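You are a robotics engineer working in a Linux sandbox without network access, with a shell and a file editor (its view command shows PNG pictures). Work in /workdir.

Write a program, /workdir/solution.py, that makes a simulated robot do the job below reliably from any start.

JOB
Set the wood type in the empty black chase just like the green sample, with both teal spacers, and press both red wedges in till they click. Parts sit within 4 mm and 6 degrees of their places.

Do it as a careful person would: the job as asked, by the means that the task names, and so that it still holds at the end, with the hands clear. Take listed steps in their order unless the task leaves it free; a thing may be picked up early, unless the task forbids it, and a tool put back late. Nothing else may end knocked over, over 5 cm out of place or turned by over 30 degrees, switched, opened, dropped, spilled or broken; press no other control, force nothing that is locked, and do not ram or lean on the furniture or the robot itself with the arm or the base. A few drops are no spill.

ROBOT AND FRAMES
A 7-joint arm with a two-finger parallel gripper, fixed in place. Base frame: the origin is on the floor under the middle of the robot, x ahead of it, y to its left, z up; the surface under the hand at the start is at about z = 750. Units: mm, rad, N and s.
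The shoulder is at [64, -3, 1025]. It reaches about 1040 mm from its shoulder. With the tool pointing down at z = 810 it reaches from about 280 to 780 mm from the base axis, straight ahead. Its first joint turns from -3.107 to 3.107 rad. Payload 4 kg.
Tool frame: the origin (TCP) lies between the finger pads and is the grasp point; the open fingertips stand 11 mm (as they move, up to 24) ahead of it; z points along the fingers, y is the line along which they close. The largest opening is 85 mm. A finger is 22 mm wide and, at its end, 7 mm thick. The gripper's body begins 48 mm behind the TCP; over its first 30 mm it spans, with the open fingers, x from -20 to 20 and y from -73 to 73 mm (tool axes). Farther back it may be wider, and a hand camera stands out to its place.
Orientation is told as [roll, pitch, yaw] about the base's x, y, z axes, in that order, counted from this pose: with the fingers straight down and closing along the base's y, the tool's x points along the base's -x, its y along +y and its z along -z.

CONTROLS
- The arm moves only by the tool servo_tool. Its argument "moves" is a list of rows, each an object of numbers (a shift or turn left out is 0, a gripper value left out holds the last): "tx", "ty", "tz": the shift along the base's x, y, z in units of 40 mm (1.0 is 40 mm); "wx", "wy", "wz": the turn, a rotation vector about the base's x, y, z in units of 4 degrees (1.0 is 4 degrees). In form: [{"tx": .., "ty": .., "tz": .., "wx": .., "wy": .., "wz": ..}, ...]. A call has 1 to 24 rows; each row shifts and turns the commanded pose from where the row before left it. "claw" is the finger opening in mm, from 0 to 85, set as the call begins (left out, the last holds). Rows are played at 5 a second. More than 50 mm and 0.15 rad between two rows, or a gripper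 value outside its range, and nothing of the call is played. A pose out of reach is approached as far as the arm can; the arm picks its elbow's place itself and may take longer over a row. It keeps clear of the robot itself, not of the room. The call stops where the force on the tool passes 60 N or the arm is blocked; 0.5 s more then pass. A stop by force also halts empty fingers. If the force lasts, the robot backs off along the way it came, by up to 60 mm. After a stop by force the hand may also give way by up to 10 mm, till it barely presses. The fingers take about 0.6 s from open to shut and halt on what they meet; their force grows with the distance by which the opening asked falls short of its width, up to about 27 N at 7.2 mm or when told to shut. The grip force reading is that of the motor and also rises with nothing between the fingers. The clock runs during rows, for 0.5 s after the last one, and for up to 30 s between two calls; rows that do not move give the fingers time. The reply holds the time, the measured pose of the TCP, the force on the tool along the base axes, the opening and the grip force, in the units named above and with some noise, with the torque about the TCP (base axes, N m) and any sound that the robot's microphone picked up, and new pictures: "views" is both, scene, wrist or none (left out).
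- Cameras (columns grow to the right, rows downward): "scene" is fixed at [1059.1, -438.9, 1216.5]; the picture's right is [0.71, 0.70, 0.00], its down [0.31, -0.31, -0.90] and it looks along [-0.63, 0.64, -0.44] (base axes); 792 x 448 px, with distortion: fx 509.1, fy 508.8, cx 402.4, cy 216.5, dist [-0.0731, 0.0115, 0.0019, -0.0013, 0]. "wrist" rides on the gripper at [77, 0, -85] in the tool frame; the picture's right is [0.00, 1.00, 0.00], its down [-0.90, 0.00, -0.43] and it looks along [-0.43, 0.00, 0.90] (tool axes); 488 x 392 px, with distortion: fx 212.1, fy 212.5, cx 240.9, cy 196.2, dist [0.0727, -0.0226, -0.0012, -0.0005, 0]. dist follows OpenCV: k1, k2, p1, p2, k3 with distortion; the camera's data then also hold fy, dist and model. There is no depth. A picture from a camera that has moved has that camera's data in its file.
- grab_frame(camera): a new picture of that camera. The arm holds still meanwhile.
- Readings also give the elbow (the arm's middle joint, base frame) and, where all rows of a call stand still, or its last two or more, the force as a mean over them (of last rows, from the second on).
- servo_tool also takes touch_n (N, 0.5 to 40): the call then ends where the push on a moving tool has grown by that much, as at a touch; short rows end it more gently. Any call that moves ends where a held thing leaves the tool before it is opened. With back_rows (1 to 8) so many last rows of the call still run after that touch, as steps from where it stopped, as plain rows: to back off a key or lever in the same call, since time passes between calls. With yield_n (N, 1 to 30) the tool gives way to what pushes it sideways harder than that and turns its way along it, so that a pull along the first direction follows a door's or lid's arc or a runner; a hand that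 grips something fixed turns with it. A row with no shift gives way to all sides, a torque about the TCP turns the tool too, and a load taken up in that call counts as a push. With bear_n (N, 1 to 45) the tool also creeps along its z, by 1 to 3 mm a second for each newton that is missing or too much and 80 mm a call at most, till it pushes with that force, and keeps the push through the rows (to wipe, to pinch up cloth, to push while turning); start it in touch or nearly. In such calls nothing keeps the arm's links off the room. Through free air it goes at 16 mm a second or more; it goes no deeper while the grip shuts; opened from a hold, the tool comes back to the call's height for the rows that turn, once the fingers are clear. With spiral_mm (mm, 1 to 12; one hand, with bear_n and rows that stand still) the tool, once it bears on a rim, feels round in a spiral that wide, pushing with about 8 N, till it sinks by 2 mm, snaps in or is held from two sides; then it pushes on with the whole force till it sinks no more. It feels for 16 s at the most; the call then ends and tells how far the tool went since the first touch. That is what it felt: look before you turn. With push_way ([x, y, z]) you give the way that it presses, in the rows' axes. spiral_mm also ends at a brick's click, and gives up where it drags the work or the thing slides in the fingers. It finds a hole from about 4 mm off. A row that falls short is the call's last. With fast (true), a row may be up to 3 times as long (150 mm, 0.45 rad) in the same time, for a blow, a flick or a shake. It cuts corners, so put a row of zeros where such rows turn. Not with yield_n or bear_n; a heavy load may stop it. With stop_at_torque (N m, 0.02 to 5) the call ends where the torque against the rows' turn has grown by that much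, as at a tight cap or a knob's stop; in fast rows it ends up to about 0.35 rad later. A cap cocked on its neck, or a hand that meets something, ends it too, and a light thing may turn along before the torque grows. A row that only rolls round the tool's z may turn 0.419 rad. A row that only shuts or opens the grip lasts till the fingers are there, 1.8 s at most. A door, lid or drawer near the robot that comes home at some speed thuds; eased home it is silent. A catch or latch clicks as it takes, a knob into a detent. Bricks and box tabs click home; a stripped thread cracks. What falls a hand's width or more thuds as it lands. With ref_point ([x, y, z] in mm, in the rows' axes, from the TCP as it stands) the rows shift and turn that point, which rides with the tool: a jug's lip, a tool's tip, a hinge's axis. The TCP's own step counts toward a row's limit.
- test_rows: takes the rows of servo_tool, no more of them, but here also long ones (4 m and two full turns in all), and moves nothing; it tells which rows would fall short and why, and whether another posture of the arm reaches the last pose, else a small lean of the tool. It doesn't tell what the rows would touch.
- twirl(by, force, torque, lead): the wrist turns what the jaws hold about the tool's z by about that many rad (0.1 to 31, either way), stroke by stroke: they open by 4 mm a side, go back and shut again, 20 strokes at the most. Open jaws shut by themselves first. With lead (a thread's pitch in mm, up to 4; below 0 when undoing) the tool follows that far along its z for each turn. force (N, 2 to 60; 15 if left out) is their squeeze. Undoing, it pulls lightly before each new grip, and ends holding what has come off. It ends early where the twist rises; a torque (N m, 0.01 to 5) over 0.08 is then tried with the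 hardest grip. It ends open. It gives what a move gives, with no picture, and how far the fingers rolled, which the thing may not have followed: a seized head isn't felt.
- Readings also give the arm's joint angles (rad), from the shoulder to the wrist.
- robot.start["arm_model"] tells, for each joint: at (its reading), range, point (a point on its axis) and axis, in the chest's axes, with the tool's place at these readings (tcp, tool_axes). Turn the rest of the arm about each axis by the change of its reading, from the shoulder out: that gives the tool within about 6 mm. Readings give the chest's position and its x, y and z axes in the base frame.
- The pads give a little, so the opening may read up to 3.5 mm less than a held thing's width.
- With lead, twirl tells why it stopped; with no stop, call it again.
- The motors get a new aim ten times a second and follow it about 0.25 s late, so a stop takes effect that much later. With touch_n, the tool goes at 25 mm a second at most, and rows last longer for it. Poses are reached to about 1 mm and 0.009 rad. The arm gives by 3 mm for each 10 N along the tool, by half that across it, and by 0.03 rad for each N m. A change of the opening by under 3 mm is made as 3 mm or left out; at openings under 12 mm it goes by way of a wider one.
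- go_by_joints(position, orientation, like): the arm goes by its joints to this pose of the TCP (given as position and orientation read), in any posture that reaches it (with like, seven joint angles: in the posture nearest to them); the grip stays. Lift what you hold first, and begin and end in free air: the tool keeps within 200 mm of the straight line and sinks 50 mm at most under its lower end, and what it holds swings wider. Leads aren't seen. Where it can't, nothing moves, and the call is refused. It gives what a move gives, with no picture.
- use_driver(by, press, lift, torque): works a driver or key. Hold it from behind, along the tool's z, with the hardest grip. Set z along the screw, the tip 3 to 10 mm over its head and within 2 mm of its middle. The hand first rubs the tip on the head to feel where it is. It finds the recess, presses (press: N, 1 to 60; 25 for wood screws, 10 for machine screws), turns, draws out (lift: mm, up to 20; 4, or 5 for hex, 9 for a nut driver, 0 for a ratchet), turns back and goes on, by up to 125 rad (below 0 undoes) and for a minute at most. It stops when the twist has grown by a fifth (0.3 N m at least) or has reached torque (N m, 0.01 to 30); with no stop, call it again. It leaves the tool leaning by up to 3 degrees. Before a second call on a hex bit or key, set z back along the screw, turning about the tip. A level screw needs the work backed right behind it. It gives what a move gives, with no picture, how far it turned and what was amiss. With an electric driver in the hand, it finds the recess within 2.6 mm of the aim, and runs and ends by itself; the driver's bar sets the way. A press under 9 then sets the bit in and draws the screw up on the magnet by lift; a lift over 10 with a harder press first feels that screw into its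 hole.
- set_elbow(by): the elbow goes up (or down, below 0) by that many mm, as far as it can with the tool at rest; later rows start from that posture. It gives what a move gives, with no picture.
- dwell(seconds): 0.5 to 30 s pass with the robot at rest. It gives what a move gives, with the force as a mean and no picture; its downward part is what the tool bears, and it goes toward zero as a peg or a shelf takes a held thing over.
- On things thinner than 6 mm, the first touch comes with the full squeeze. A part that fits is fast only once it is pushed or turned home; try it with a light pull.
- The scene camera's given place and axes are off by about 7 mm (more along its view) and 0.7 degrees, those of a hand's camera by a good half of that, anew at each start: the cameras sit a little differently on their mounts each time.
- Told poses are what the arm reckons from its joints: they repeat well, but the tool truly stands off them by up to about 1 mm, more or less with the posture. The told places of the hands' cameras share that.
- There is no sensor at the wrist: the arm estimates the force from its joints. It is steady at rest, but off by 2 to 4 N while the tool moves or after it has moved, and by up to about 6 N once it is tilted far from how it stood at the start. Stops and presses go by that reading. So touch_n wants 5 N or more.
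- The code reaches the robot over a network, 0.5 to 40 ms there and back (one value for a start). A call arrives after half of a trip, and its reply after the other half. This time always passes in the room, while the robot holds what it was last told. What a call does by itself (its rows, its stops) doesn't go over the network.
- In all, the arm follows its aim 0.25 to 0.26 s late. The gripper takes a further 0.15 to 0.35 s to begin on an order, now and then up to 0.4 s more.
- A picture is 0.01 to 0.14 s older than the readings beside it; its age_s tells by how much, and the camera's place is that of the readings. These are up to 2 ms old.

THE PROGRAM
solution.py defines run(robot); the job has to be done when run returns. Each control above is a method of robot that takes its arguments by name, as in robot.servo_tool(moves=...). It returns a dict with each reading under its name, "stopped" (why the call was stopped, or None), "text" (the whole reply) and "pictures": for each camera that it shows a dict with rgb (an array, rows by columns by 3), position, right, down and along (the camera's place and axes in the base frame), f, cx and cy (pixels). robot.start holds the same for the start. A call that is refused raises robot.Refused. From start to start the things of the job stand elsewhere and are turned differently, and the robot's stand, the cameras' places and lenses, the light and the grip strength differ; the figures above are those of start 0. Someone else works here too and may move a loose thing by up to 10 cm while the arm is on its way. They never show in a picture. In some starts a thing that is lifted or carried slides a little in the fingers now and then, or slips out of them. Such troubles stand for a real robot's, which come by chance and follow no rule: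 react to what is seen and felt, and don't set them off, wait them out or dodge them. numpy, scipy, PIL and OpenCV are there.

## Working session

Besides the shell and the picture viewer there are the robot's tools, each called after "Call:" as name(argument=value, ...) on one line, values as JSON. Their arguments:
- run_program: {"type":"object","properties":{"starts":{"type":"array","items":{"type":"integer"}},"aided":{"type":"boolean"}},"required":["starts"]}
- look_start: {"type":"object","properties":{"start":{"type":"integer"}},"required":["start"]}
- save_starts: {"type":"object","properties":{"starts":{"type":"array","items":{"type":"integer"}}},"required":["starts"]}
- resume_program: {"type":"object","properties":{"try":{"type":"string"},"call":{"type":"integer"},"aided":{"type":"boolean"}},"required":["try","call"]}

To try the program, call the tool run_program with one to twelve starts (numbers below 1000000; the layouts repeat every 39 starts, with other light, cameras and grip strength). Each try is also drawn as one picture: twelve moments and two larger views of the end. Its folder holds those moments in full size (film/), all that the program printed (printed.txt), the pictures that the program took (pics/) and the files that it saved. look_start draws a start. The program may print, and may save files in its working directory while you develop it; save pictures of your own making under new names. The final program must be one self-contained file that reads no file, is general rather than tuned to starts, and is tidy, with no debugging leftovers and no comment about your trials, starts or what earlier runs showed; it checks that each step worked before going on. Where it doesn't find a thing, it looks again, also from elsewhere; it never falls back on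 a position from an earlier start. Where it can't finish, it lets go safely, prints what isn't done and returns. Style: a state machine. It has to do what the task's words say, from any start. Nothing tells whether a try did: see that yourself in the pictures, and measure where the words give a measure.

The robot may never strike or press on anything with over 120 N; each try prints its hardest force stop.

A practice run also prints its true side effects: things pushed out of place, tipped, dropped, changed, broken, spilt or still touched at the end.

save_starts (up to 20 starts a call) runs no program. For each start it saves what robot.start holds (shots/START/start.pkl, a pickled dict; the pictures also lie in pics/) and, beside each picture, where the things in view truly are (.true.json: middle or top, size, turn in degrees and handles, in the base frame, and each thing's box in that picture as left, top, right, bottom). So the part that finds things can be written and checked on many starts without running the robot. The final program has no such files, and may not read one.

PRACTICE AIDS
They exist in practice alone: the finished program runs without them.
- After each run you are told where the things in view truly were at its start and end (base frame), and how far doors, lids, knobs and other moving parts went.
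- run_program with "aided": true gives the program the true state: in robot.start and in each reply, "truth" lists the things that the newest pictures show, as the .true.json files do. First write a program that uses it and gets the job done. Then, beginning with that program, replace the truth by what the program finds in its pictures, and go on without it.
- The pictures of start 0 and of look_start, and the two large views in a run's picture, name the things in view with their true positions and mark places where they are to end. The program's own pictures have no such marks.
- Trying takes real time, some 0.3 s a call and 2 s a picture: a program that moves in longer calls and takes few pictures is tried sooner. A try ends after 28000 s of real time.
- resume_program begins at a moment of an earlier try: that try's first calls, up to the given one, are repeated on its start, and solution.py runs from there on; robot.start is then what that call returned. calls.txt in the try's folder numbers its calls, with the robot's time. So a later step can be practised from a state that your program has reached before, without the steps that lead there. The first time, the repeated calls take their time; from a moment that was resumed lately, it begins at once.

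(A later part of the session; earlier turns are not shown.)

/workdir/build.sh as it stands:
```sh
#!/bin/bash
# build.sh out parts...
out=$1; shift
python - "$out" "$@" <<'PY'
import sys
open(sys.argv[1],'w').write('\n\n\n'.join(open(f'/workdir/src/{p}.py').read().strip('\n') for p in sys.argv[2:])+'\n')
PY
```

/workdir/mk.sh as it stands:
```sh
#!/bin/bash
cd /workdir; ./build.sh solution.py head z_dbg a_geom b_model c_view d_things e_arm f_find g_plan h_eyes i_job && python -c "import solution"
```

Call:
run_program(starts=[91,92,96,99,93,6])

```text
start 91: the program ran to its end; ended at 63 s after 37 calls; force stops 0; side effects: none; picture: runs/021_start91/film.png
truly, at the start (base frame, mm): black chase middle [569.0, 233.0, 758.0], turned -43.0 degrees; letter d block middle [443.0, 389.0, 762.0], turned 24.0 degrees; letter g block middle [325.0, 487.0, 762.0], turned 51.0 degrees; letter s block middle [363.0, 401.0, 762.0], turned -13.0 degrees; letter a block middle [516.0, 116.0, 762.0], turned -16.0 degrees; letter n block middle [365.0, 282.0, 762.0], turned 90.0 degrees; letter e block middle [294.0, 418.0, 762.0], turned 62.0 degrees; letter r block middle [254.0, 515.0, 762.0], turned -61.0 degrees; spacing block middle [405.0, 177.0, 760.0], turned 11.0 degrees; spacing stick middle [655.0, -49.0, 760.0], turned -17.0 degrees; red wedge middle [432.0, 236.0, 756.0], turned -70.0 degrees; red wedge middle [744.0, 101.0, 756.0], turned 13.0 degrees
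truly, at the end (base frame, mm): black chase middle [569.0, 233.0, 758.0], turned -43.0 degrees; letter d block middle [443.0, 389.0, 762.0], turned 24.0 degrees; letter g block middle [325.0, 487.0, 762.0], turned 51.0 degrees; letter s block middle [363.0, 401.0, 762.0], turned -13.0 degrees; letter a block middle [516.0, 116.0, 762.0], turned -16.0 degrees; letter n block middle [365.0, 282.0, 762.0], turned 90.0 degrees; letter e block middle [294.0, 418.0, 762.0], turned 62.0 degrees; letter r block middle [254.0, 515.0, 762.0], turned -61.0 degrees; spacing block middle [405.0, 177.0, 760.0], turned 11.0 degrees; spacing stick middle [655.0, -49.0, 760.0], turned -17.0 degrees; red wedge middle [432.0, 236.0, 756.0], turned -70.0 degrees; red wedge middle [744.0, 101.0, 756.0], turned 13.0 degrees; red flat brush middle [724.0, 286.0, 758.0], turned -41.0 degrees; cream cover board middle [788.0, 346.0, 754.0], turned -42.0 degrees; green paint dish middle [884.0, 248.0, 762.0], turned -45.0 degrees; wooden paste brush middle [558.0, 431.0, 758.0], turned -43.0 degrees
truly, parts that move: left table drawer slides from 0 (shut) to 320 (open) mm: 0 at the start, 0 to 0 on the way, 0 at the end
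== wake None
joints [2.2 -0.8 1.5 1.5 0.8 1.7 2.5] [496.0 -42.7 1052.7] -3.05
joints [-0.1 0.3 0.0 1.5 -0.0 1.4 0.0] [495.9 -43.0 1053.2] 0.00
== survey None
== calibrate None
spot chase 0.77 [569.0 235.5 759.1] None
mount [1.8 2.2 1.0 0.2 -0.0 0.2] [568.6 232.6 750.0 -0.0 -0.0 -43.2]

start 92: the program ran to its end; ended at 56 s after 36 calls; force stops 0; side effects: none; picture: runs/021_start92/film.png
truly, at the start (base frame, mm): black chase middle [616.0, 310.0, 758.0], turned -45.0 degrees; letter d block middle [428.0, 587.0, 763.0], turned -106.0 degrees; letter g block middle [426.0, 394.0, 762.0], turned -125.0 degrees; letter s block middle [349.0, 542.0, 762.0], turned -116.0 degrees; letter a block middle [320.0, 386.0, 762.0], turned 136.0 degrees; letter n block middle [483.0, 444.0, 762.0], turned -119.0 degrees; letter e block middle [277.0, 476.0, 762.0], turned 118.0 degrees; letter r block middle [476.0, 305.0, 762.0], turned 164.0 degrees; spacing block middle [489.0, 161.0, 760.0], turned -18.0 degrees; spacing stick middle [673.0, 26.0, 760.0], turned -59.0 degrees; red wedge middle [711.0, 109.0, 756.0], turned 18.0 degrees; red wedge middle [746.0, 200.0, 756.0], turned -158.0 degrees
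truly, at the end (base frame, mm): black chase middle [616.0, 310.0, 758.0], turned -45.0 degrees; letter d block middle [428.0, 587.0, 763.0], turned -106.0 degrees; letter g block middle [426.0, 394.0, 762.0], turned -125.0 degrees; letter s block middle [349.0, 542.0, 762.0], turned -116.0 degrees; letter a block middle [320.0, 386.0, 762.0], turned 136.0 degrees; letter n block middle [483.0, 444.0, 762.0], turned -119.0 degrees; letter e block middle [277.0, 476.0, 762.0], turned 118.0 degrees; letter r block middle [476.0, 305.0, 762.0], turned 164.0 degrees; spacing block middle [489.0, 161.0, 760.0], turned -18.0 degrees; spacing stick middle [673.0, 26.0, 760.0], turned -59.0 degrees; red wedge middle [711.0, 109.0, 756.0], turned 18.0 degrees; red wedge middle [746.0, 200.0, 756.0], turned -158.0 degrees; red flat brush middle [776.0, 322.0, 758.0], turned -42.0 degrees; cream cover board middle [841.0, 381.0, 754.0], turned -43.0 degrees; wooden paste brush middle [613.0, 471.0, 758.0], turned -44.0 degrees; grey cover board middle [723.0, 493.0, 754.0], turned -43.0 degrees
== wake None
joints [-0.7 0.7 -1.2 1.4 0.6 1.5 2.7] [522.2 -20.6 1031.6] -3.10
joints [-0.0 0.4 -0.0 1.4 0.0 1.3 -0.0] [522.7 -20.5 1032.2] -0.00
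== survey None
== calibrate None
spot chase 0.64 [615.6 306.8 758.4] None
look back 50
look back 50
mount [-1.3 -0.2 1.3 -0.2 -0.3 -1.0] [615.9 310.5 750.0 -0.0 -0.0 -45.3]

start 96: the program ran to its end; ended at 63 s after 36 calls; force stops 0; side effects: none; picture: runs/021_start96/film.png
truly, at the start (base frame, mm): black chase middle [534.0, 131.0, 758.0], turned -163.0 degrees; letter d block middle [412.0, 236.0, 762.0], turned 69.0 degrees; letter g block middle [169.0, 414.0, 762.0], turned -104.0 degrees; letter s block middle [339.0, 177.0, 762.0], turned -18.0 degrees; letter a block middle [426.0, 446.0, 763.0], turned 80.0 degrees; letter n block middle [285.0, 338.0, 762.0], turned 15.0 degrees; letter e block middle [475.0, 268.0, 762.0], turned 122.0 degrees; letter r block middle [245.0, 432.0, 762.0], turned -137.0 degrees; spacing block middle [716.0, -118.0, 760.0], turned -16.0 degrees; spacing stick middle [631.0, -134.0, 760.0], turned -52.0 degrees; red wedge middle [671.0, -35.0, 756.0], turned 15.0 degrees; red wedge middle [714.0, 104.0, 756.0], turned -41.0 degrees
truly, at the end (base frame, mm): black chase middle [534.0, 131.0, 758.0], turned -163.0 degrees; letter d block middle [412.0, 236.0, 762.0], turned 69.0 degrees; letter g block middle [169.0, 414.0, 762.0], turned -104.0 degrees; letter s block middle [339.0, 177.0, 762.0], turned -18.0 degrees; letter a block middle [426.0, 446.0, 763.0], turned 80.0 degrees; letter n block middle [285.0, 338.0, 762.0], turned 15.0 degrees; letter e block middle [475.0, 268.0, 762.0], turned 122.0 degrees; letter r block middle [245.0, 432.0, 762.0], turned -137.0 degrees; spacing block middle [716.0, -118.0, 760.0], turned -16.0 degrees; spacing stick middle [631.0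, -134.0, 760.0], turned -52.0 degrees; red wedge middle [671.0, -35.0, 756.0], turned 15.0 degrees; red wedge middle [714.0, 104.0, 756.0], turned -41.0 degrees; red flat brush middle [741.0, 221.0, 758.0], turned -42.0 degrees; wooden paste brush middle [577.0, 369.0, 758.0], turned -44.0 degrees; cream cover board middle [806.0, 280.0, 754.0], turned -43.0 degrees; green paint dish middle [900.0, 180.0, 762.0], turned -46.0 degrees
== wake None
joints [2.1 -0.8 1.4 1.5 0.8 1.7 2.5] [458.6 -34.3 1075.9] -3.06
joints [-0.1 0.2 -0.1 1.5 0.0 1.4 -0.0] [458.2 -34.5 1075.5] 0.00
== survey None
== calibrate None
spot chase 0.68 [534.7 131.8 761.8] None
mount [1.0 0.6 8.3 0.5 0.1 0.3] [533.7 132.2 750.0 0.0 -0.0 -163.4]

start 99: the program ran to its end; ended at 61 s after 36 calls; force stops 0; side effects: none; picture: runs/021_start99/film.png
truly, at the start (base frame, mm): black chase middle [583.0, 226.0, 758.0], turned 142.0 degrees; letter d block middle [266.0, 393.0, 762.0], turned 97.0 degrees; letter g block middle [415.0, 147.0, 762.0], turned -126.0 degrees; letter s block middle [212.0, 541.0, 762.0], turned -81.0 degrees; letter a block middle [384.0, 350.0, 762.0], turned -42.0 degrees; letter n block middle [391.0, 437.0, 762.0], turned -110.0 degrees; letter e block middle [329.0, 479.0, 762.0], turned -13.0 degrees; letter r block middle [325.0, 300.0, 762.0], turned 141.0 degrees; spacing block middle [459.0, 330.0, 760.0], turned -20.0 degrees; spacing stick middle [569.0, 47.0, 760.0], turned 133.0 degrees; red wedge middle [462.0, 181.0, 756.0], turned -50.0 degrees; red wedge middle [730.0, 103.0, 756.0], turned 45.0 degrees
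truly, at the end (base frame, mm): black chase middle [583.0, 226.0, 758.0], turned 142.0 degrees; letter d block middle [266.0, 393.0, 762.0], turned 97.0 degrees; letter g block middle [415.0, 147.0, 762.0], turned -126.0 degrees; letter s block middle [212.0, 541.0, 762.0], turned -81.0 degrees; letter a block middle [384.0, 350.0, 762.0], turned -42.0 degrees; letter n block middle [391.0, 437.0, 762.0], turned -110.0 degrees; letter e block middle [329.0, 479.0, 762.0], turned -13.0 degrees; letter r block middle [325.0, 300.0, 762.0], turned 141.0 degrees; spacing block middle [459.0, 330.0, 760.0], turned -20.0 degrees; spacing stick middle [569.0, 47.0, 760.0], turned 133.0 degrees; red wedge middle [462.0, 181.0, 756.0], turned -50.0 degrees; red wedge middle [730.0, 103.0, 756.0], turned 45.0 degrees; red flat brush middle [724.0, 286.0, 758.0], turned -41.0 degrees; cream cover board middle [788.0, 346.0, 754.0], turned -42.0 degrees; green paint dish middle [884.0, 248.0, 762.0], turned -45.0 degrees; wooden paste brush middle [558.0, 431.0, 758.0], turned -43.0 degrees
== wake None
joints [2.1 -0.8 1.4 1.5 0.8 1.7 2.5] [455.8 -62.0 1074.4] -2.99
joints [-0.2 0.2 -0.1 1.5 0.0 1.4 -0.0] [455.9 -62.7 1073.9] -0.00
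== survey None
== calibrate None
spot chase 0.70 [582.8 228.9 753.3] None
mount [4.7 1.3 -4.3 -0.4 -0.4 -0.4] [581.2 225.3 750.0 -0.0 0.0 142.5]

start 93: the program ran to its end; ended at 58 s after 37 calls; force stops 0; side effects: none; picture: runs/021_start93/film.png
truly, at the start (base frame, mm): black chase middle [662.0, 331.0, 758.0], turned -49.0 degrees; letter d block middle [539.0, 474.0, 762.0], turned -114.0 degrees; letter g block middle [374.0, 566.0, 762.0], turned 151.0 degrees; letter s block middle [424.0, 529.0, 762.0], turned -67.0 degrees; letter a block middle [407.0, 365.0, 762.0], turned 36.0 degrees; letter n block middle [430.0, 295.0, 762.0], turned 50.0 degrees; letter e block middle [630.0, 188.0, 762.0], turned 64.0 degrees; letter r block middle [552.0, 276.0, 762.0], turned 43.0 degrees; spacing block middle [772.0, 204.0, 760.0], turned -19.0 degrees; spacing stick middle [621.0, 127.0, 760.0], turned -39.0 degrees; red wedge middle [824.0, 125.0, 756.0], turned -174.0 degrees; red wedge middle [737.0, -16.0, 756.0], turned 126.0 degrees
truly, at the end (base frame, mm): black chase middle [662.0, 331.0, 758.0], turned -49.0 degrees; letter d block middle [539.0, 474.0, 762.0], turned -114.0 degrees; letter g block middle [374.0, 566.0, 762.0], turned 151.0 degrees; letter s block middle [424.0, 529.0, 762.0], turned -67.0 degrees; letter a block middle [407.0, 365.0, 762.0], turned 36.0 degrees; letter n block middle [430.0, 295.0, 762.0], turned 50.0 degrees; letter e block middle [630.0, 188.0, 762.0], turned 64.0 degrees; letter r block middle [552.0, 276.0, 762.0], turned 43.0 degrees; spacing block middle [772.0, 204.0, 760.0], turned -19.0 degrees; spacing stick middle [621.0, 127.0, 760.0], turned -39.0 degrees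; red wedge middle [824.0, 125.0, 756.0], turned -174.0 degrees; red wedge middle [737.0, -16.0, 756.0], turned 126.0 degrees; red flat brush middle [795.0, 357.0, 758.0], turned -41.0 degrees; cream cover board middle [859.0, 417.0, 754.0], turned -42.0 degrees; wooden paste brush middle [629.0, 502.0, 758.0], turned -43.0 degrees; grey cover board middle [739.0, 527.0, 754.0], turned -42.0 degrees
== wake None
joints [1.1 0.3 0.0 1.4 -0.0 1.5 2.1] [283.1 362.5 1096.6] 2.12
joints [1.0 0.3 0.0 1.4 -0.0 1.5 0.0] [283.5 362.6 1096.4] -0.00
== survey None
== calibrate None
spot chase 0.66 [663.4 335.1 759.5] None
look back 100
look back 100
mount [0.8 2.5 1.0 -0.2 -0.2 -0.1] [662.1 331.7 750.0 0.0 -0.0 -48.6]

start 6: the program ran to its end; ended at 61 s after 36 calls; force stops 0; side effects: none; picture: runs/021_start6/film.png
truly, at the start (base frame, mm): black chase middle [609.0, 264.0, 758.0], turned -23.0 degrees; letter d block middle [460.0, 466.0, 762.0], turned -15.0 degrees; letter g block middle [290.0, 518.0, 762.0], turned 91.0 degrees; letter s block middle [485.0, 204.0, 762.0], turned -156.0 degrees; letter a block middle [254.0, 423.0, 762.0], turned -175.0 degrees; letter n block middle [461.0, 376.0, 762.0], turned -47.0 degrees; letter e block middle [349.0, 469.0, 762.0], turned -165.0 degrees; letter r block middle [531.0, 121.0, 762.0], turned -170.0 degrees; spacing block middle [656.0, -52.0, 760.0], turned -128.0 degrees; spacing stick middle [731.0, -59.0, 760.0], turned -53.0 degrees; red wedge middle [771.0, 103.0, 756.0], turned -116.0 degrees; red wedge middle [713.0, 130.0, 756.0], turned 69.0 degrees
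truly, at the end (base frame, mm): black chase middle [609.0, 264.0, 758.0], turned -23.0 degrees; letter d block middle [460.0, 466.0, 762.0], turned -15.0 degrees; letter g block middle [290.0, 518.0, 762.0], turned 91.0 degrees; letter s block middle [485.0, 204.0, 762.0], turned -156.0 degrees; letter a block middle [254.0, 423.0, 762.0], turned -175.0 degrees; letter n block middle [461.0, 376.0, 762.0], turned -47.0 degrees; letter e block middle [349.0, 469.0, 762.0], turned -165.0 degrees; letter r block middle [531.0, 121.0, 762.0], turned -170.0 degrees; spacing block middle [656.0, -52.0, 760.0], turned -128.0 degrees; spacing stick middle [731.0, -59.0, 760.0], turned -53.0 degrees; red wedge middle [771.0, 103.0, 756.0], turned -116.0 degrees; red wedge middle [713.0, 130.0, 756.0], turned 69.0 degrees; red flat brush middle [795.0, 286.0, 758.0], turned -41.0 degrees; wooden paste brush middle [629.0, 431.0, 758.0], turned -43.0 degrees; cream cover board middle [859.0, 346.0, 754.0], turned -42.0 degrees; grey cover board middle [739.0, 456.0, 754.0], turned -42.0 degrees
truly, parts that move: right table drawer slides from 0 (shut) to 320 (open) mm: 0 at the start, 0 to 0 on the way, 0 at the end
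== wake None
joints [2.1 -0.8 1.4 1.6 0.8 1.7 2.5] [457.3 -50.5 1050.1] -3.02
joints [-0.2 0.2 -0.1 1.6 0.0 1.3 -0.0] [456.8 -51.2 1050.1] 0.00
== survey None
== calibrate None
spot chase 0.62 [607.6 264.2 760.2] None
look back 25
look back 25
mount [4.7 0.2 8.0 0.3 0.0 0.3] [609.7 262.7 750.0 -0.0 0.0 -23.4]
```

```bash
cd /workdir && ./mk.sh && wc -l solution.py src/*.py && ls runs | tail -5
```

```text
  1896 solution.py
   165 src/a_geom.py
    46 src/b_model.py
   203 src/c_view.py
   172 src/d_things.py
   144 src/e_arm.py
   176 src/f_find.py
   219 src/g_plan.py
   260 src/h_eyes.py
    20 src/head.py
   434 src/i_job.py
    11 src/x_survey.py
    37 src/z_dbg.py
  3783 total
021_start91
021_start92
021_start93
021_start96
021_start99
```

```bash
cd /workdir && cat src/i_job.py
```

```text
# ---------------------------------------------------------------- the job

TRIES = 20                  # searches and grasps that one part may take


class Job:
    """The state machine: each state does one step, checks it and returns the next state."""

    def __init__(self, robot):
        self.arm = Arm(robot)
        self.chase, self.sample = Thing("chase"), Thing("sample")
        self.parts = [Thing(kind) for kind in [*GLYPHS, "block", "stick", "wedge", "wedge"]]
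        self.planner = Planner(self.arm, [self.chase, self.sample, *self.parts])
        self.eyes = Eyes(self.arm, self.planner, self.chase)
        self.row = None             # the type and the block, from left to right
        self.calibrated = False
        self.views = []
        self.part = self.plan = self.hold = None
        self.clicked = set()
        self.unsure = False         # whether what is in the chase needs another look
        self.surveys = self.troubles = self.fumbles = 0

    def run(self):
        state = self.wake
        while state:
            dbg('==', state.__name__, self.part and self.part.kind)  #DBG
            try:
                state = state()
            except (Trouble, self.arm.robot.Refused, ValueError, cv2.error) as trouble:
                print(f"{state.__name__}: {trouble}")
                dbg('TROUBLE', trouble, '' if isinstance(trouble, Trouble) else __import__('traceback').format_exc())  #DBG
                self.troubles += 1
                if state == self.finish:
                    break
                state = self.recover if self.troubles < 40 else self.finish
        left = [f"set the {part.kind}" for part in self.loose()]
        left += ["press a wedge home"] * (2 - len(self.clicked))
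        print("Not done: " + ", ".join(left) + "." if left else "Done.")

    def loose(self):
        return [part for part in self.parts if part.seat is None]

    # ---- getting to know the table

    def wake(self):
        dbg('joints', self.arm.joints, self.arm.pose[:3, 3], self.arm.decompose(self.arm.pose)[2])  #DBG
        self.arm.unwind()
        dbg('joints', self.arm.joints, self.arm.pose[:3, 3], self.arm.decompose(self.arm.pose)[2])  #DBG
        return self.survey

    def survey(self):
        self.surveys += 1
        if self.surveys > 7:
            return self.finish
        self.views = self.eyes.survey(SURVEYS[(self.surveys - 1) % 2])
        return self.take_stock if self.calibrated else self.calibrate

    def calibrate(self):
        """Find out from the chase how the camera sits on the hand."""
        self.chase.pose = None
        if not self.eyes.spot(self.views, [self.chase], 0.35):
            return self.survey
        middle = self.chase.middle
        outward = unit((middle - self.arm.shoulder)[:2])
        views = [self.eyes.look(middle, 230, turn([0, 0, way])[:2, :2] @ outward * 70, roll)
                 for way, roll in ((0, -2), (2.5, -1.2), (0, 0), (np.pi, 0), (-2.5, 1.2), (0, 2))]
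        pose = calibrate(self.chase.shape, levelled(self.chase.shape, self.chase.pose, TABLE),
                         views + self.views, self.eyes.mount)
        if pose is None:
            return self.survey
        dbg('mount', untwist(self.eyes.mount) * [1, 1, 1, 57.3, 57.3, 57.3], untwist(pose) * [1, 1, 1, 57.3, 57.3, 57.3])  #DBG
        self.eyes.put(self.chase, pose)
        self.calibrated = True
        return self.take_stock

    def take_stock(self):
        if self.sample.pose is None:
            self.eyes.spot(self.views, [self.sample], 0.25)
        if self.sample.pose is None:
            return self.survey
        found = self.eyes.spot(self.views, self.loose())
        if self.part in self.loose() and self.part not in found:
            self.eyes.spot(self.views, [self.part], 0.3, self.part.faces)
        if any(part.pose is None for part in self.parts):
            return self.survey
        if not self.row:
            spots = grid(*(np.arange(low, high, 15.0) for low, high in zip(
                self.planner.corners.min(0), self.planner.corners.max(0))))
            inside = self.planner.outside(spots) < -15
            self.planner.spots = self.eyes.bare(self.views, spots[inside])
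        return self.choose if self.row else self.read_sample

    def read_sample(self):
        """Read the order of the type from the sample, and give each part its goal."""
        inward = unit((self.arm.shoulder - self.sample.middle)[:2])
        views = [self.eyes.look(self.sample.middle, 250, inward * 30)]
        found = search(self.sample.shape, self.sample.pose, views, [8, 8, 1, 0.005, 0.005, 0.05])
        self.eyes.put(self.sample, found.pose)
        kinds = self.eyes.read_row(self.sample, views)
        if not kinds:
            self.sample.pose = None
            return self.survey
        parts = {part.kind: part for part in self.parts}
        self.row, edge = [parts[kind] for kind in kinds], -END
        for part in self.row:
            part.goal = shift(edge + 0.12 + part.shape.size[0] / 2, BACK - DEPTH / 2, BED)
            edge += 0.12 + part.shape.size[0]
        parts["stick"].goal = shift(0, BACK - DEPTH - 0.2 - SHAPES["stick"].size[1] / 2, BED)
        for wedge, x in zip(self.parts[-2:], POCKETS):
            wedge.goal = shift(x, FRONT + 0.9 + wedge.shape.size[1] / 2, BED)
        self.parts = self.row + self.parts[-3:]
        if STICK_ONLY: self.parts = [parts['stick']] + [p for p in self.parts if p.kind != 'stick']  #DBG
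        return self.choose

    # ---- finding one part

    def choose(self):
        """Take the parts in their order, but first clear the chase of any that lie astray in it."""
        loose = self.loose()
        astray = [part for part in loose if self.eyes.over_chase(part.middle, 8)]
        if self.unsure and not astray:
            return self.review
        if not loose:
            return self.press
        if STICK_ONLY and loose[0].kind != 'stick': return self.finish  #DBG
        self.part = astray[-1] if astray else loose[0]
        return self.locate

    def locate(self):
        part = self.part
        if self.eyes.over_chase(part.middle, 8):
            return self.seek
        if part.kind in GLYPHS and part.flips(part.up):
            self.views = self.eyes.circle(part)
        else:
            height = part.top - TABLE + 155 + 0.6 * part.shape.radius
            self.views = [self.eyes.look(part.middle, height)]
        if not self.eyes.confirm(part, self.views) or tilt(part.pose) > 0.15:
            return self.seek
        self.eyes.spot(self.views[:1], [other for other in self.loose() if other is not part], 0.55)
        if part.kind == "wedge":
            self.views += [self.eyes.look(part.middle, 150, part.pose[:2, 0] * side)
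                           for side in (-90, 90)]
            if not self.eyes.confirm(part, self.views):
                return self.seek
        return self.plan_step

    def seek(self):
        """The part does not lie as expected: look round that place, then all over the table."""
        part = self.part
        part.tries += 1
        if part.tries > TRIES:
            return self.finish
        centre = part.middle
        self.views = self.eyes.circle(part)
        if not self.eyes.hunt(part, self.views):
            return self.survey
        return self.seek if norm((part.middle - centre)[:2]) > 60 else self.plan_step

    def plan_step(self):
        part = self.part
        part.tries += 1
        if part.tries > TRIES:
            return self.finish
        if not part.spacer and part.kind != "N":
            self.eyes.settle_ends(part, self.views)
        goal, due = self.chase.pose @ part.goal, part is self.loose()[0]
        if due and self.misfit(part, part.pose)[0] < 5 and self.seated([part], self.views):
            return self.choose
        self.plan = due and self.planner.next_step(part, goal) or self.planner.restage(part, goal)
        if not self.plan:
            return self.nudge
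        dbg('plan', self.plan.cost, self.plan.final, self.plan.opening, untwist(self.plan.grasp.pick @ DOWN) * [1, 1, 1, 57.3, 57.3, 57.3], untwist(self.plan.target) * [1, 1, 1, 57.3, 57.3, 57.3])  #DBG
        return self.approach

    # ---- moving it

    def nudge(self):
        """The jaws cannot get round the part: draw it clear with the shut fingertips on its top."""
        part = self.part
        spot = np.r_[part.middle[:2], part.top + fingertip(0)]
        tool = min((self.arm.compose(spot, np.zeros(3), roll) for roll in span(2.1, 0.35)),
                   key=lambda tool: self.planner.strain(tool)
                   - min(self.planner.headroom(tool, [0], part, 1.0), 10) / 10)
        self.arm.travel(shift(z=20) @ tool, self.planner.transit(), claw=0.0)
        if self.arm.feel(shift(z=-10) @ tool):
            self.arm.feel(shift(*16 * self.planner.way_out(part) - UP) @ self.arm.pose, push=15.0)
        dbg('nudge', self.planner.way_out(part), dbg_diff(tool, self.arm.pose), self.arm.force)  #DBG
        self.arm.rise(self.planner.transit())
        self.unsure = True
        return self.seek

    def approach(self):
        """Bring the open jaws over the part, and see that it is still there."""
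        part = self.part
        tool = part.pose @ self.plan.grasp.pick
        self.arm.travel(self.arm.raised(tool, self.clear_of(part, tool)), self.planner.transit(),
                        claw=float(self.plan.opening))
        self.arm.lift_elbow()
        views = self.views + [self.eyes.snap()]
        return self.grip if self.eyes.confirm(part, views, SLIGHT) else self.seek

    def clear_of(self, part, tool):
        """The height of the TCP at which fingers that were at this pose are well above the part."""
        return max(tool[2, 3] + 45, part.top + 45)

    def grip(self):
        part, grasp = self.part, self.plan.grasp
        tool = part.pose @ grasp.pick
        near = shift(*14 * part.pose[:3, :3] @ up_axis(part.pose)) @ tool
        self.arm.move(shift(z=10) @ near)
        touched = self.arm.feel(near, tool) if tilt(part.pose) > 0.15 else self.arm.feel(tool)
        if touched and self.arm.pose[2, 3] > tool[2, 3] + 1.5:
            raise Trouble(f"the fingers met something beside the {part.kind}")
        self.arm.set_gap(0)
        dbg('grip', self.arm.gap, dbg_diff(tool, self.arm.pose), self.arm.force)  #DBG
        if abs(self.arm.gap - grasp.width + 0.5) > 1.8 + 0.02 * grasp.width:
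            raise Trouble(f"the jaws did not get the {part.kind}")
        self.hold, self.fumbles = grasp.hold, 0
        return self.carry

    def held(self):
        self.part.pose = self.arm.pose @ inv(self.hold)
        return self.part.pose

    def over(self, pose, height):
        """The tool's pose with the held part over a pose, and its foot at that height."""
        return shift(z=height - self.part.shape.outline(pose)[:, 2].min()) @ pose @ self.hold

    def target(self):
        """Where the held part is to be set down."""
        if not self.plan.final:
            return self.plan.target
        return min(self.part.alike(self.chase.pose @ self.part.goal),
                   key=lambda pose: norm(pose[:3, :3] - self.plan.target[:3, :3]))

    def carry(self):
        part = self.part
        end = self.over(self.target(), TABLE + (HOVER if self.plan.final else 22))
        height = max(self.planner.clearance(part, self.hold, end), end[2, 3])
        dbg('carry at', height - self.arm.pose[2, 3], height - end[2, 3])  #DBG
        self.arm.rise(height)
        if self.arm.stopped:
            raise Trouble(f"the {part.kind} did not come up ({self.arm.stopped})")
        dbg_drop(self, self.arm.raised(end, height))  #DBG
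        self.arm.travel(self.arm.raised(end, 0), height, step=25.0)
        return self.inspect

    def inspect(self):
        """See how the part lies in the jaws, and where the chase is under it."""
        part, view = self.part, self.eyes.snap()
        self.held()
        dbg_hold(self)  #DBG
        pose = self.eyes.in_hand(part, view)
        if pose is not None:
            part.pose, self.hold = pose, inv(pose) @ self.arm.pose
        if not self.plan.final:
            return self.set_down
        if pose is None:
            raise Trouble(f"the {part.kind} is not seen in the jaws")
        if not self.eyes.chase_in([view]):
            raise Trouble("the chase is not where it was")
        return self.insert

    def set_down(self):
        part, target = self.part, self.target()
        self.arm.feel(shift(z=-1) @ target @ self.hold, step=3.0)
        dbg('set_down', dbg_diff(target, self.held()), self.arm.stopped, self.arm.force)  #DBG
        if part.shape.outline(self.held())[:, 2].min() > TABLE + 8 and self.fumbles < 3:
            self.planner.strike(part.middle)
            raise Trouble(f"the {part.kind} did not get down to the table")
        self.release()
        self.eyes.put(part, levelled(part.shape, part.pose, TABLE))
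        return self.choose

    def release(self):
        self.held()
        self.hold = None
        self.arm.set_gap(self.arm.gap + 7)
        self.arm.rise(self.clear_of(self.part, self.arm.pose))

    # ---- setting it

    def way_in(self, drop):
        """The part's poses on its way in, as offsets from its goal along the chase's axes.

        Type goes down a little off its neighbour and the back wall, and slides up to both. The
        stick and the wedges have little room lengthwise: their left end dips in first and slides
        up to its wall, which takes the right end off the rim.
        """
        part, rim, hover = self.part, RIM - BED, HOVER - BED
        if part.kind == "stick":
            high = max(drop + 1, rim + 2.5)
            return ([shift(6, -4.5, hover - 2)] + [shift(6, y, high) for y in (-4.5, 0, -2.2)]
                    + [shift(x, -2.2, high) @ spin(y=-0.095) for x in (6, -3)])
        if part.kind == "wedge":
            way = [(2.5, -3.5, hover - 2), (2.5, -3.5, rim + 5), (2.5, 0, rim + 5), (2.5, 0, rim),
                   (-0.7, 0, rim)]
            return ([shift(*step) @ spin(y=-0.16) for step in way]
                    + [shift(-0.4, 0, drop), shift(0, 0, drop)])
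        before = self.row[self.row.index(part) - 1]
        aside = 2.5 if part is self.row[0] else 2.5 + max(0, before.seat[0, 3] - before.goal[0, 3])
        way = [shift(aside, -2.5, hover)]
        if part is self.row[-1]:
            way += [shift(x, -2.5, rim + 2.5) for x in (aside, 0)]
            aside = 0.7
        return way + [shift(aside, -2.5, drop), shift(0, 0, drop)]

    def insert(self):
        part, target = self.part, self.target()
        drop = self.planner.drop(part, self.plan.grasp._replace(hold=self.hold), target)
        dbg('drop', drop)  #DBG
        if drop > DROPS.get(part.kind, 3.5) + 1.5 or self.arm.strain(target @ self.hold) > 1.2:
            raise Trouble(f"the {part.kind} lies badly in the jaws")
        goal = self.chase.pose @ part.goal
        first, *way = [goal @ step @ inv(goal) @ target @ self.hold
                       for step in self.way_in(max(drop, 1.0))]
        self.arm.move(first)
        for tool in way:
            touched = self.arm.feel(tool, step=3.0)
            dbg('leg', dbg_diff(target, self.held()), dbg_diff(tool, self.arm.pose)[:3], self.arm.stopped, self.arm.force)  #DBG
            if touched and self.arm.pose[2, 3] > max(tool[2, 3], way[-1][2, 3] + 2) + 1.5:
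                raise Trouble(f"the {part.kind} met something on its way in")
        self.release()
        return self.verify

    def misfit(self, part, pose):
        """How far the part's farthest corner is from its place at this pose, and that seat."""
        goal = part.shape.outline(part.goal)
        return min(((norm(part.shape.outline(seat) - goal, axis=1).max(), seat)
                    for seat in part.alike(inv(self.chase.pose) @ pose)), key=lambda pair: pair[0])

    def seated(self, parts, views):
        """Those of the parts that the pictures show in their places; their seats are noted."""
        if not self.eyes.chase_in(views):
            return []
        good = []
        for part in parts:
            proud = part.kind == "wedge" and part not in self.clicked
            goal = self.chase.pose @ part.goal @ shift(z=proud)
            found = self.eyes.measure(part, goal, views, IN_CHASE, proud)
            off, seat = self.misfit(part, found.pose) if found else (np.inf, None)
            dbg('seat', part.kind, off, seat is not None and dbg_diff(part.goal, seat))  #DBG
            if off < 4.3:
                part.seat, part.pose = seat, self.chase.pose @ seat
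                good.append(part)
        return good

    def verify(self):
        part = self.part
        part.pose = self.target()
        self.unsure |= part not in self.row[:-1]
        return self.choose if self.seated([part], [self.eyes.snap()]) else self.seek

    def review(self):
        """Find the chase anew, and see from its sides that all that has been set is in place."""
        view = self.eyes.find_chase()
        doubtful = [part for part in self.parts if part.seat is not None]
        for way in (0, np.pi, 0.7):
            if doubtful and way:
                view = self.eyes.across_chase(doubtful[0].middle, way)
            good = self.seated(doubtful, [view]) if doubtful else []
            doubtful = [part for part in doubtful if part not in good]
        if doubtful:
            for part in self.parts[self.parts.index(doubtful[0]):]:
                part.seat = None
        self.unsure = False
        return self.finish if self.clicked and doubtful else self.choose

    # ---- locking up

    def press(self):
        """Press a wedge with the shut fingers till it clicks."""
        wedges = [wedge for wedge in self.parts[-2:]
                  if wedge not in self.clicked and wedge.presses < 3]
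        if not wedges:
            return self.finish
        wedge = wedges[0]
        wedge.presses += 1
        top = self.chase.pose @ wedge.goal @ shift(z=wedge.shape.size[2])
        tools = [top @ spin(z=yaw) @ DOWN @ spin(y=lean)
                 @ shift(z=-fingertip(0) - 11 * abs(np.sin(lean)))
                 for lean in span(0.27, 0.09) for yaw in (0, np.pi)]
        tool = min(tools, key=lambda tool: self.planner.strain(tool) + 4 * tilt(tool))
        self.arm.travel(shift(z=22) @ tool, self.planner.transit(), claw=0.0)
        self.arm.feel(shift(z=-1) @ tool)
        dbg('touch', dbg_diff(tool, self.arm.pose), self.arm.stopped, self.arm.force, self.arm.clicked)  #DBG
        for _ in range(16):
            if self.arm.clicked or self.arm.force[2] > 42:
                break
            self.arm.call([np.r_[-2 * UP, 0, 0, 0]])
            dbg('press', dbg_diff(tool, self.arm.pose), self.arm.stopped, self.arm.force, self.arm.clicked)  #DBG
        if self.arm.clicked:
            self.clicked.add(wedge)
        self.arm.rise(self.planner.transit())
        if wedge not in self.clicked:
            raise Trouble("the wedge did not click")
        return self.review if len(self.clicked) == 2 else self.press

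    # ---- when a step fails, and the end

    def recover(self):
        """Try once more with what the hand holds, then put it down; or look for what it lost."""
        part = self.part
        self.unsure = True
        self.arm.set_gap(self.arm.aim)
        if self.hold is not None:
            self.held()
            if self.arm.holding:
                self.fumbles += 1
                if self.fumbles > 1 or not self.plan.final:
                    grasp = self.plan.grasp._replace(hold=self.hold)
                    self.plan = self.planner.put_down(part, grasp) or self.plan
                return self.carry
            self.hold = None
            self.eyes.put(part, levelled(part.shape, part.pose, TABLE))
        elif self.arm.holding:
            self.arm.set_gap(min(85, self.arm.gap + 7))
        self.arm.rise(self.planner.transit())
        if not self.row:
            return self.survey
        self.eyes.find_chase()
        return self.seek if part in self.loose() else self.choose

    def finish(self):
        """Set down what the hand may hold, and draw the hand clear."""
        if self.hold is not None:
            self.arm.feel(self.over(self.held(), TABLE))
            self.release()
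        self.arm.rise(self.planner.transit())


def run(robot):
    Job(robot).run()
```

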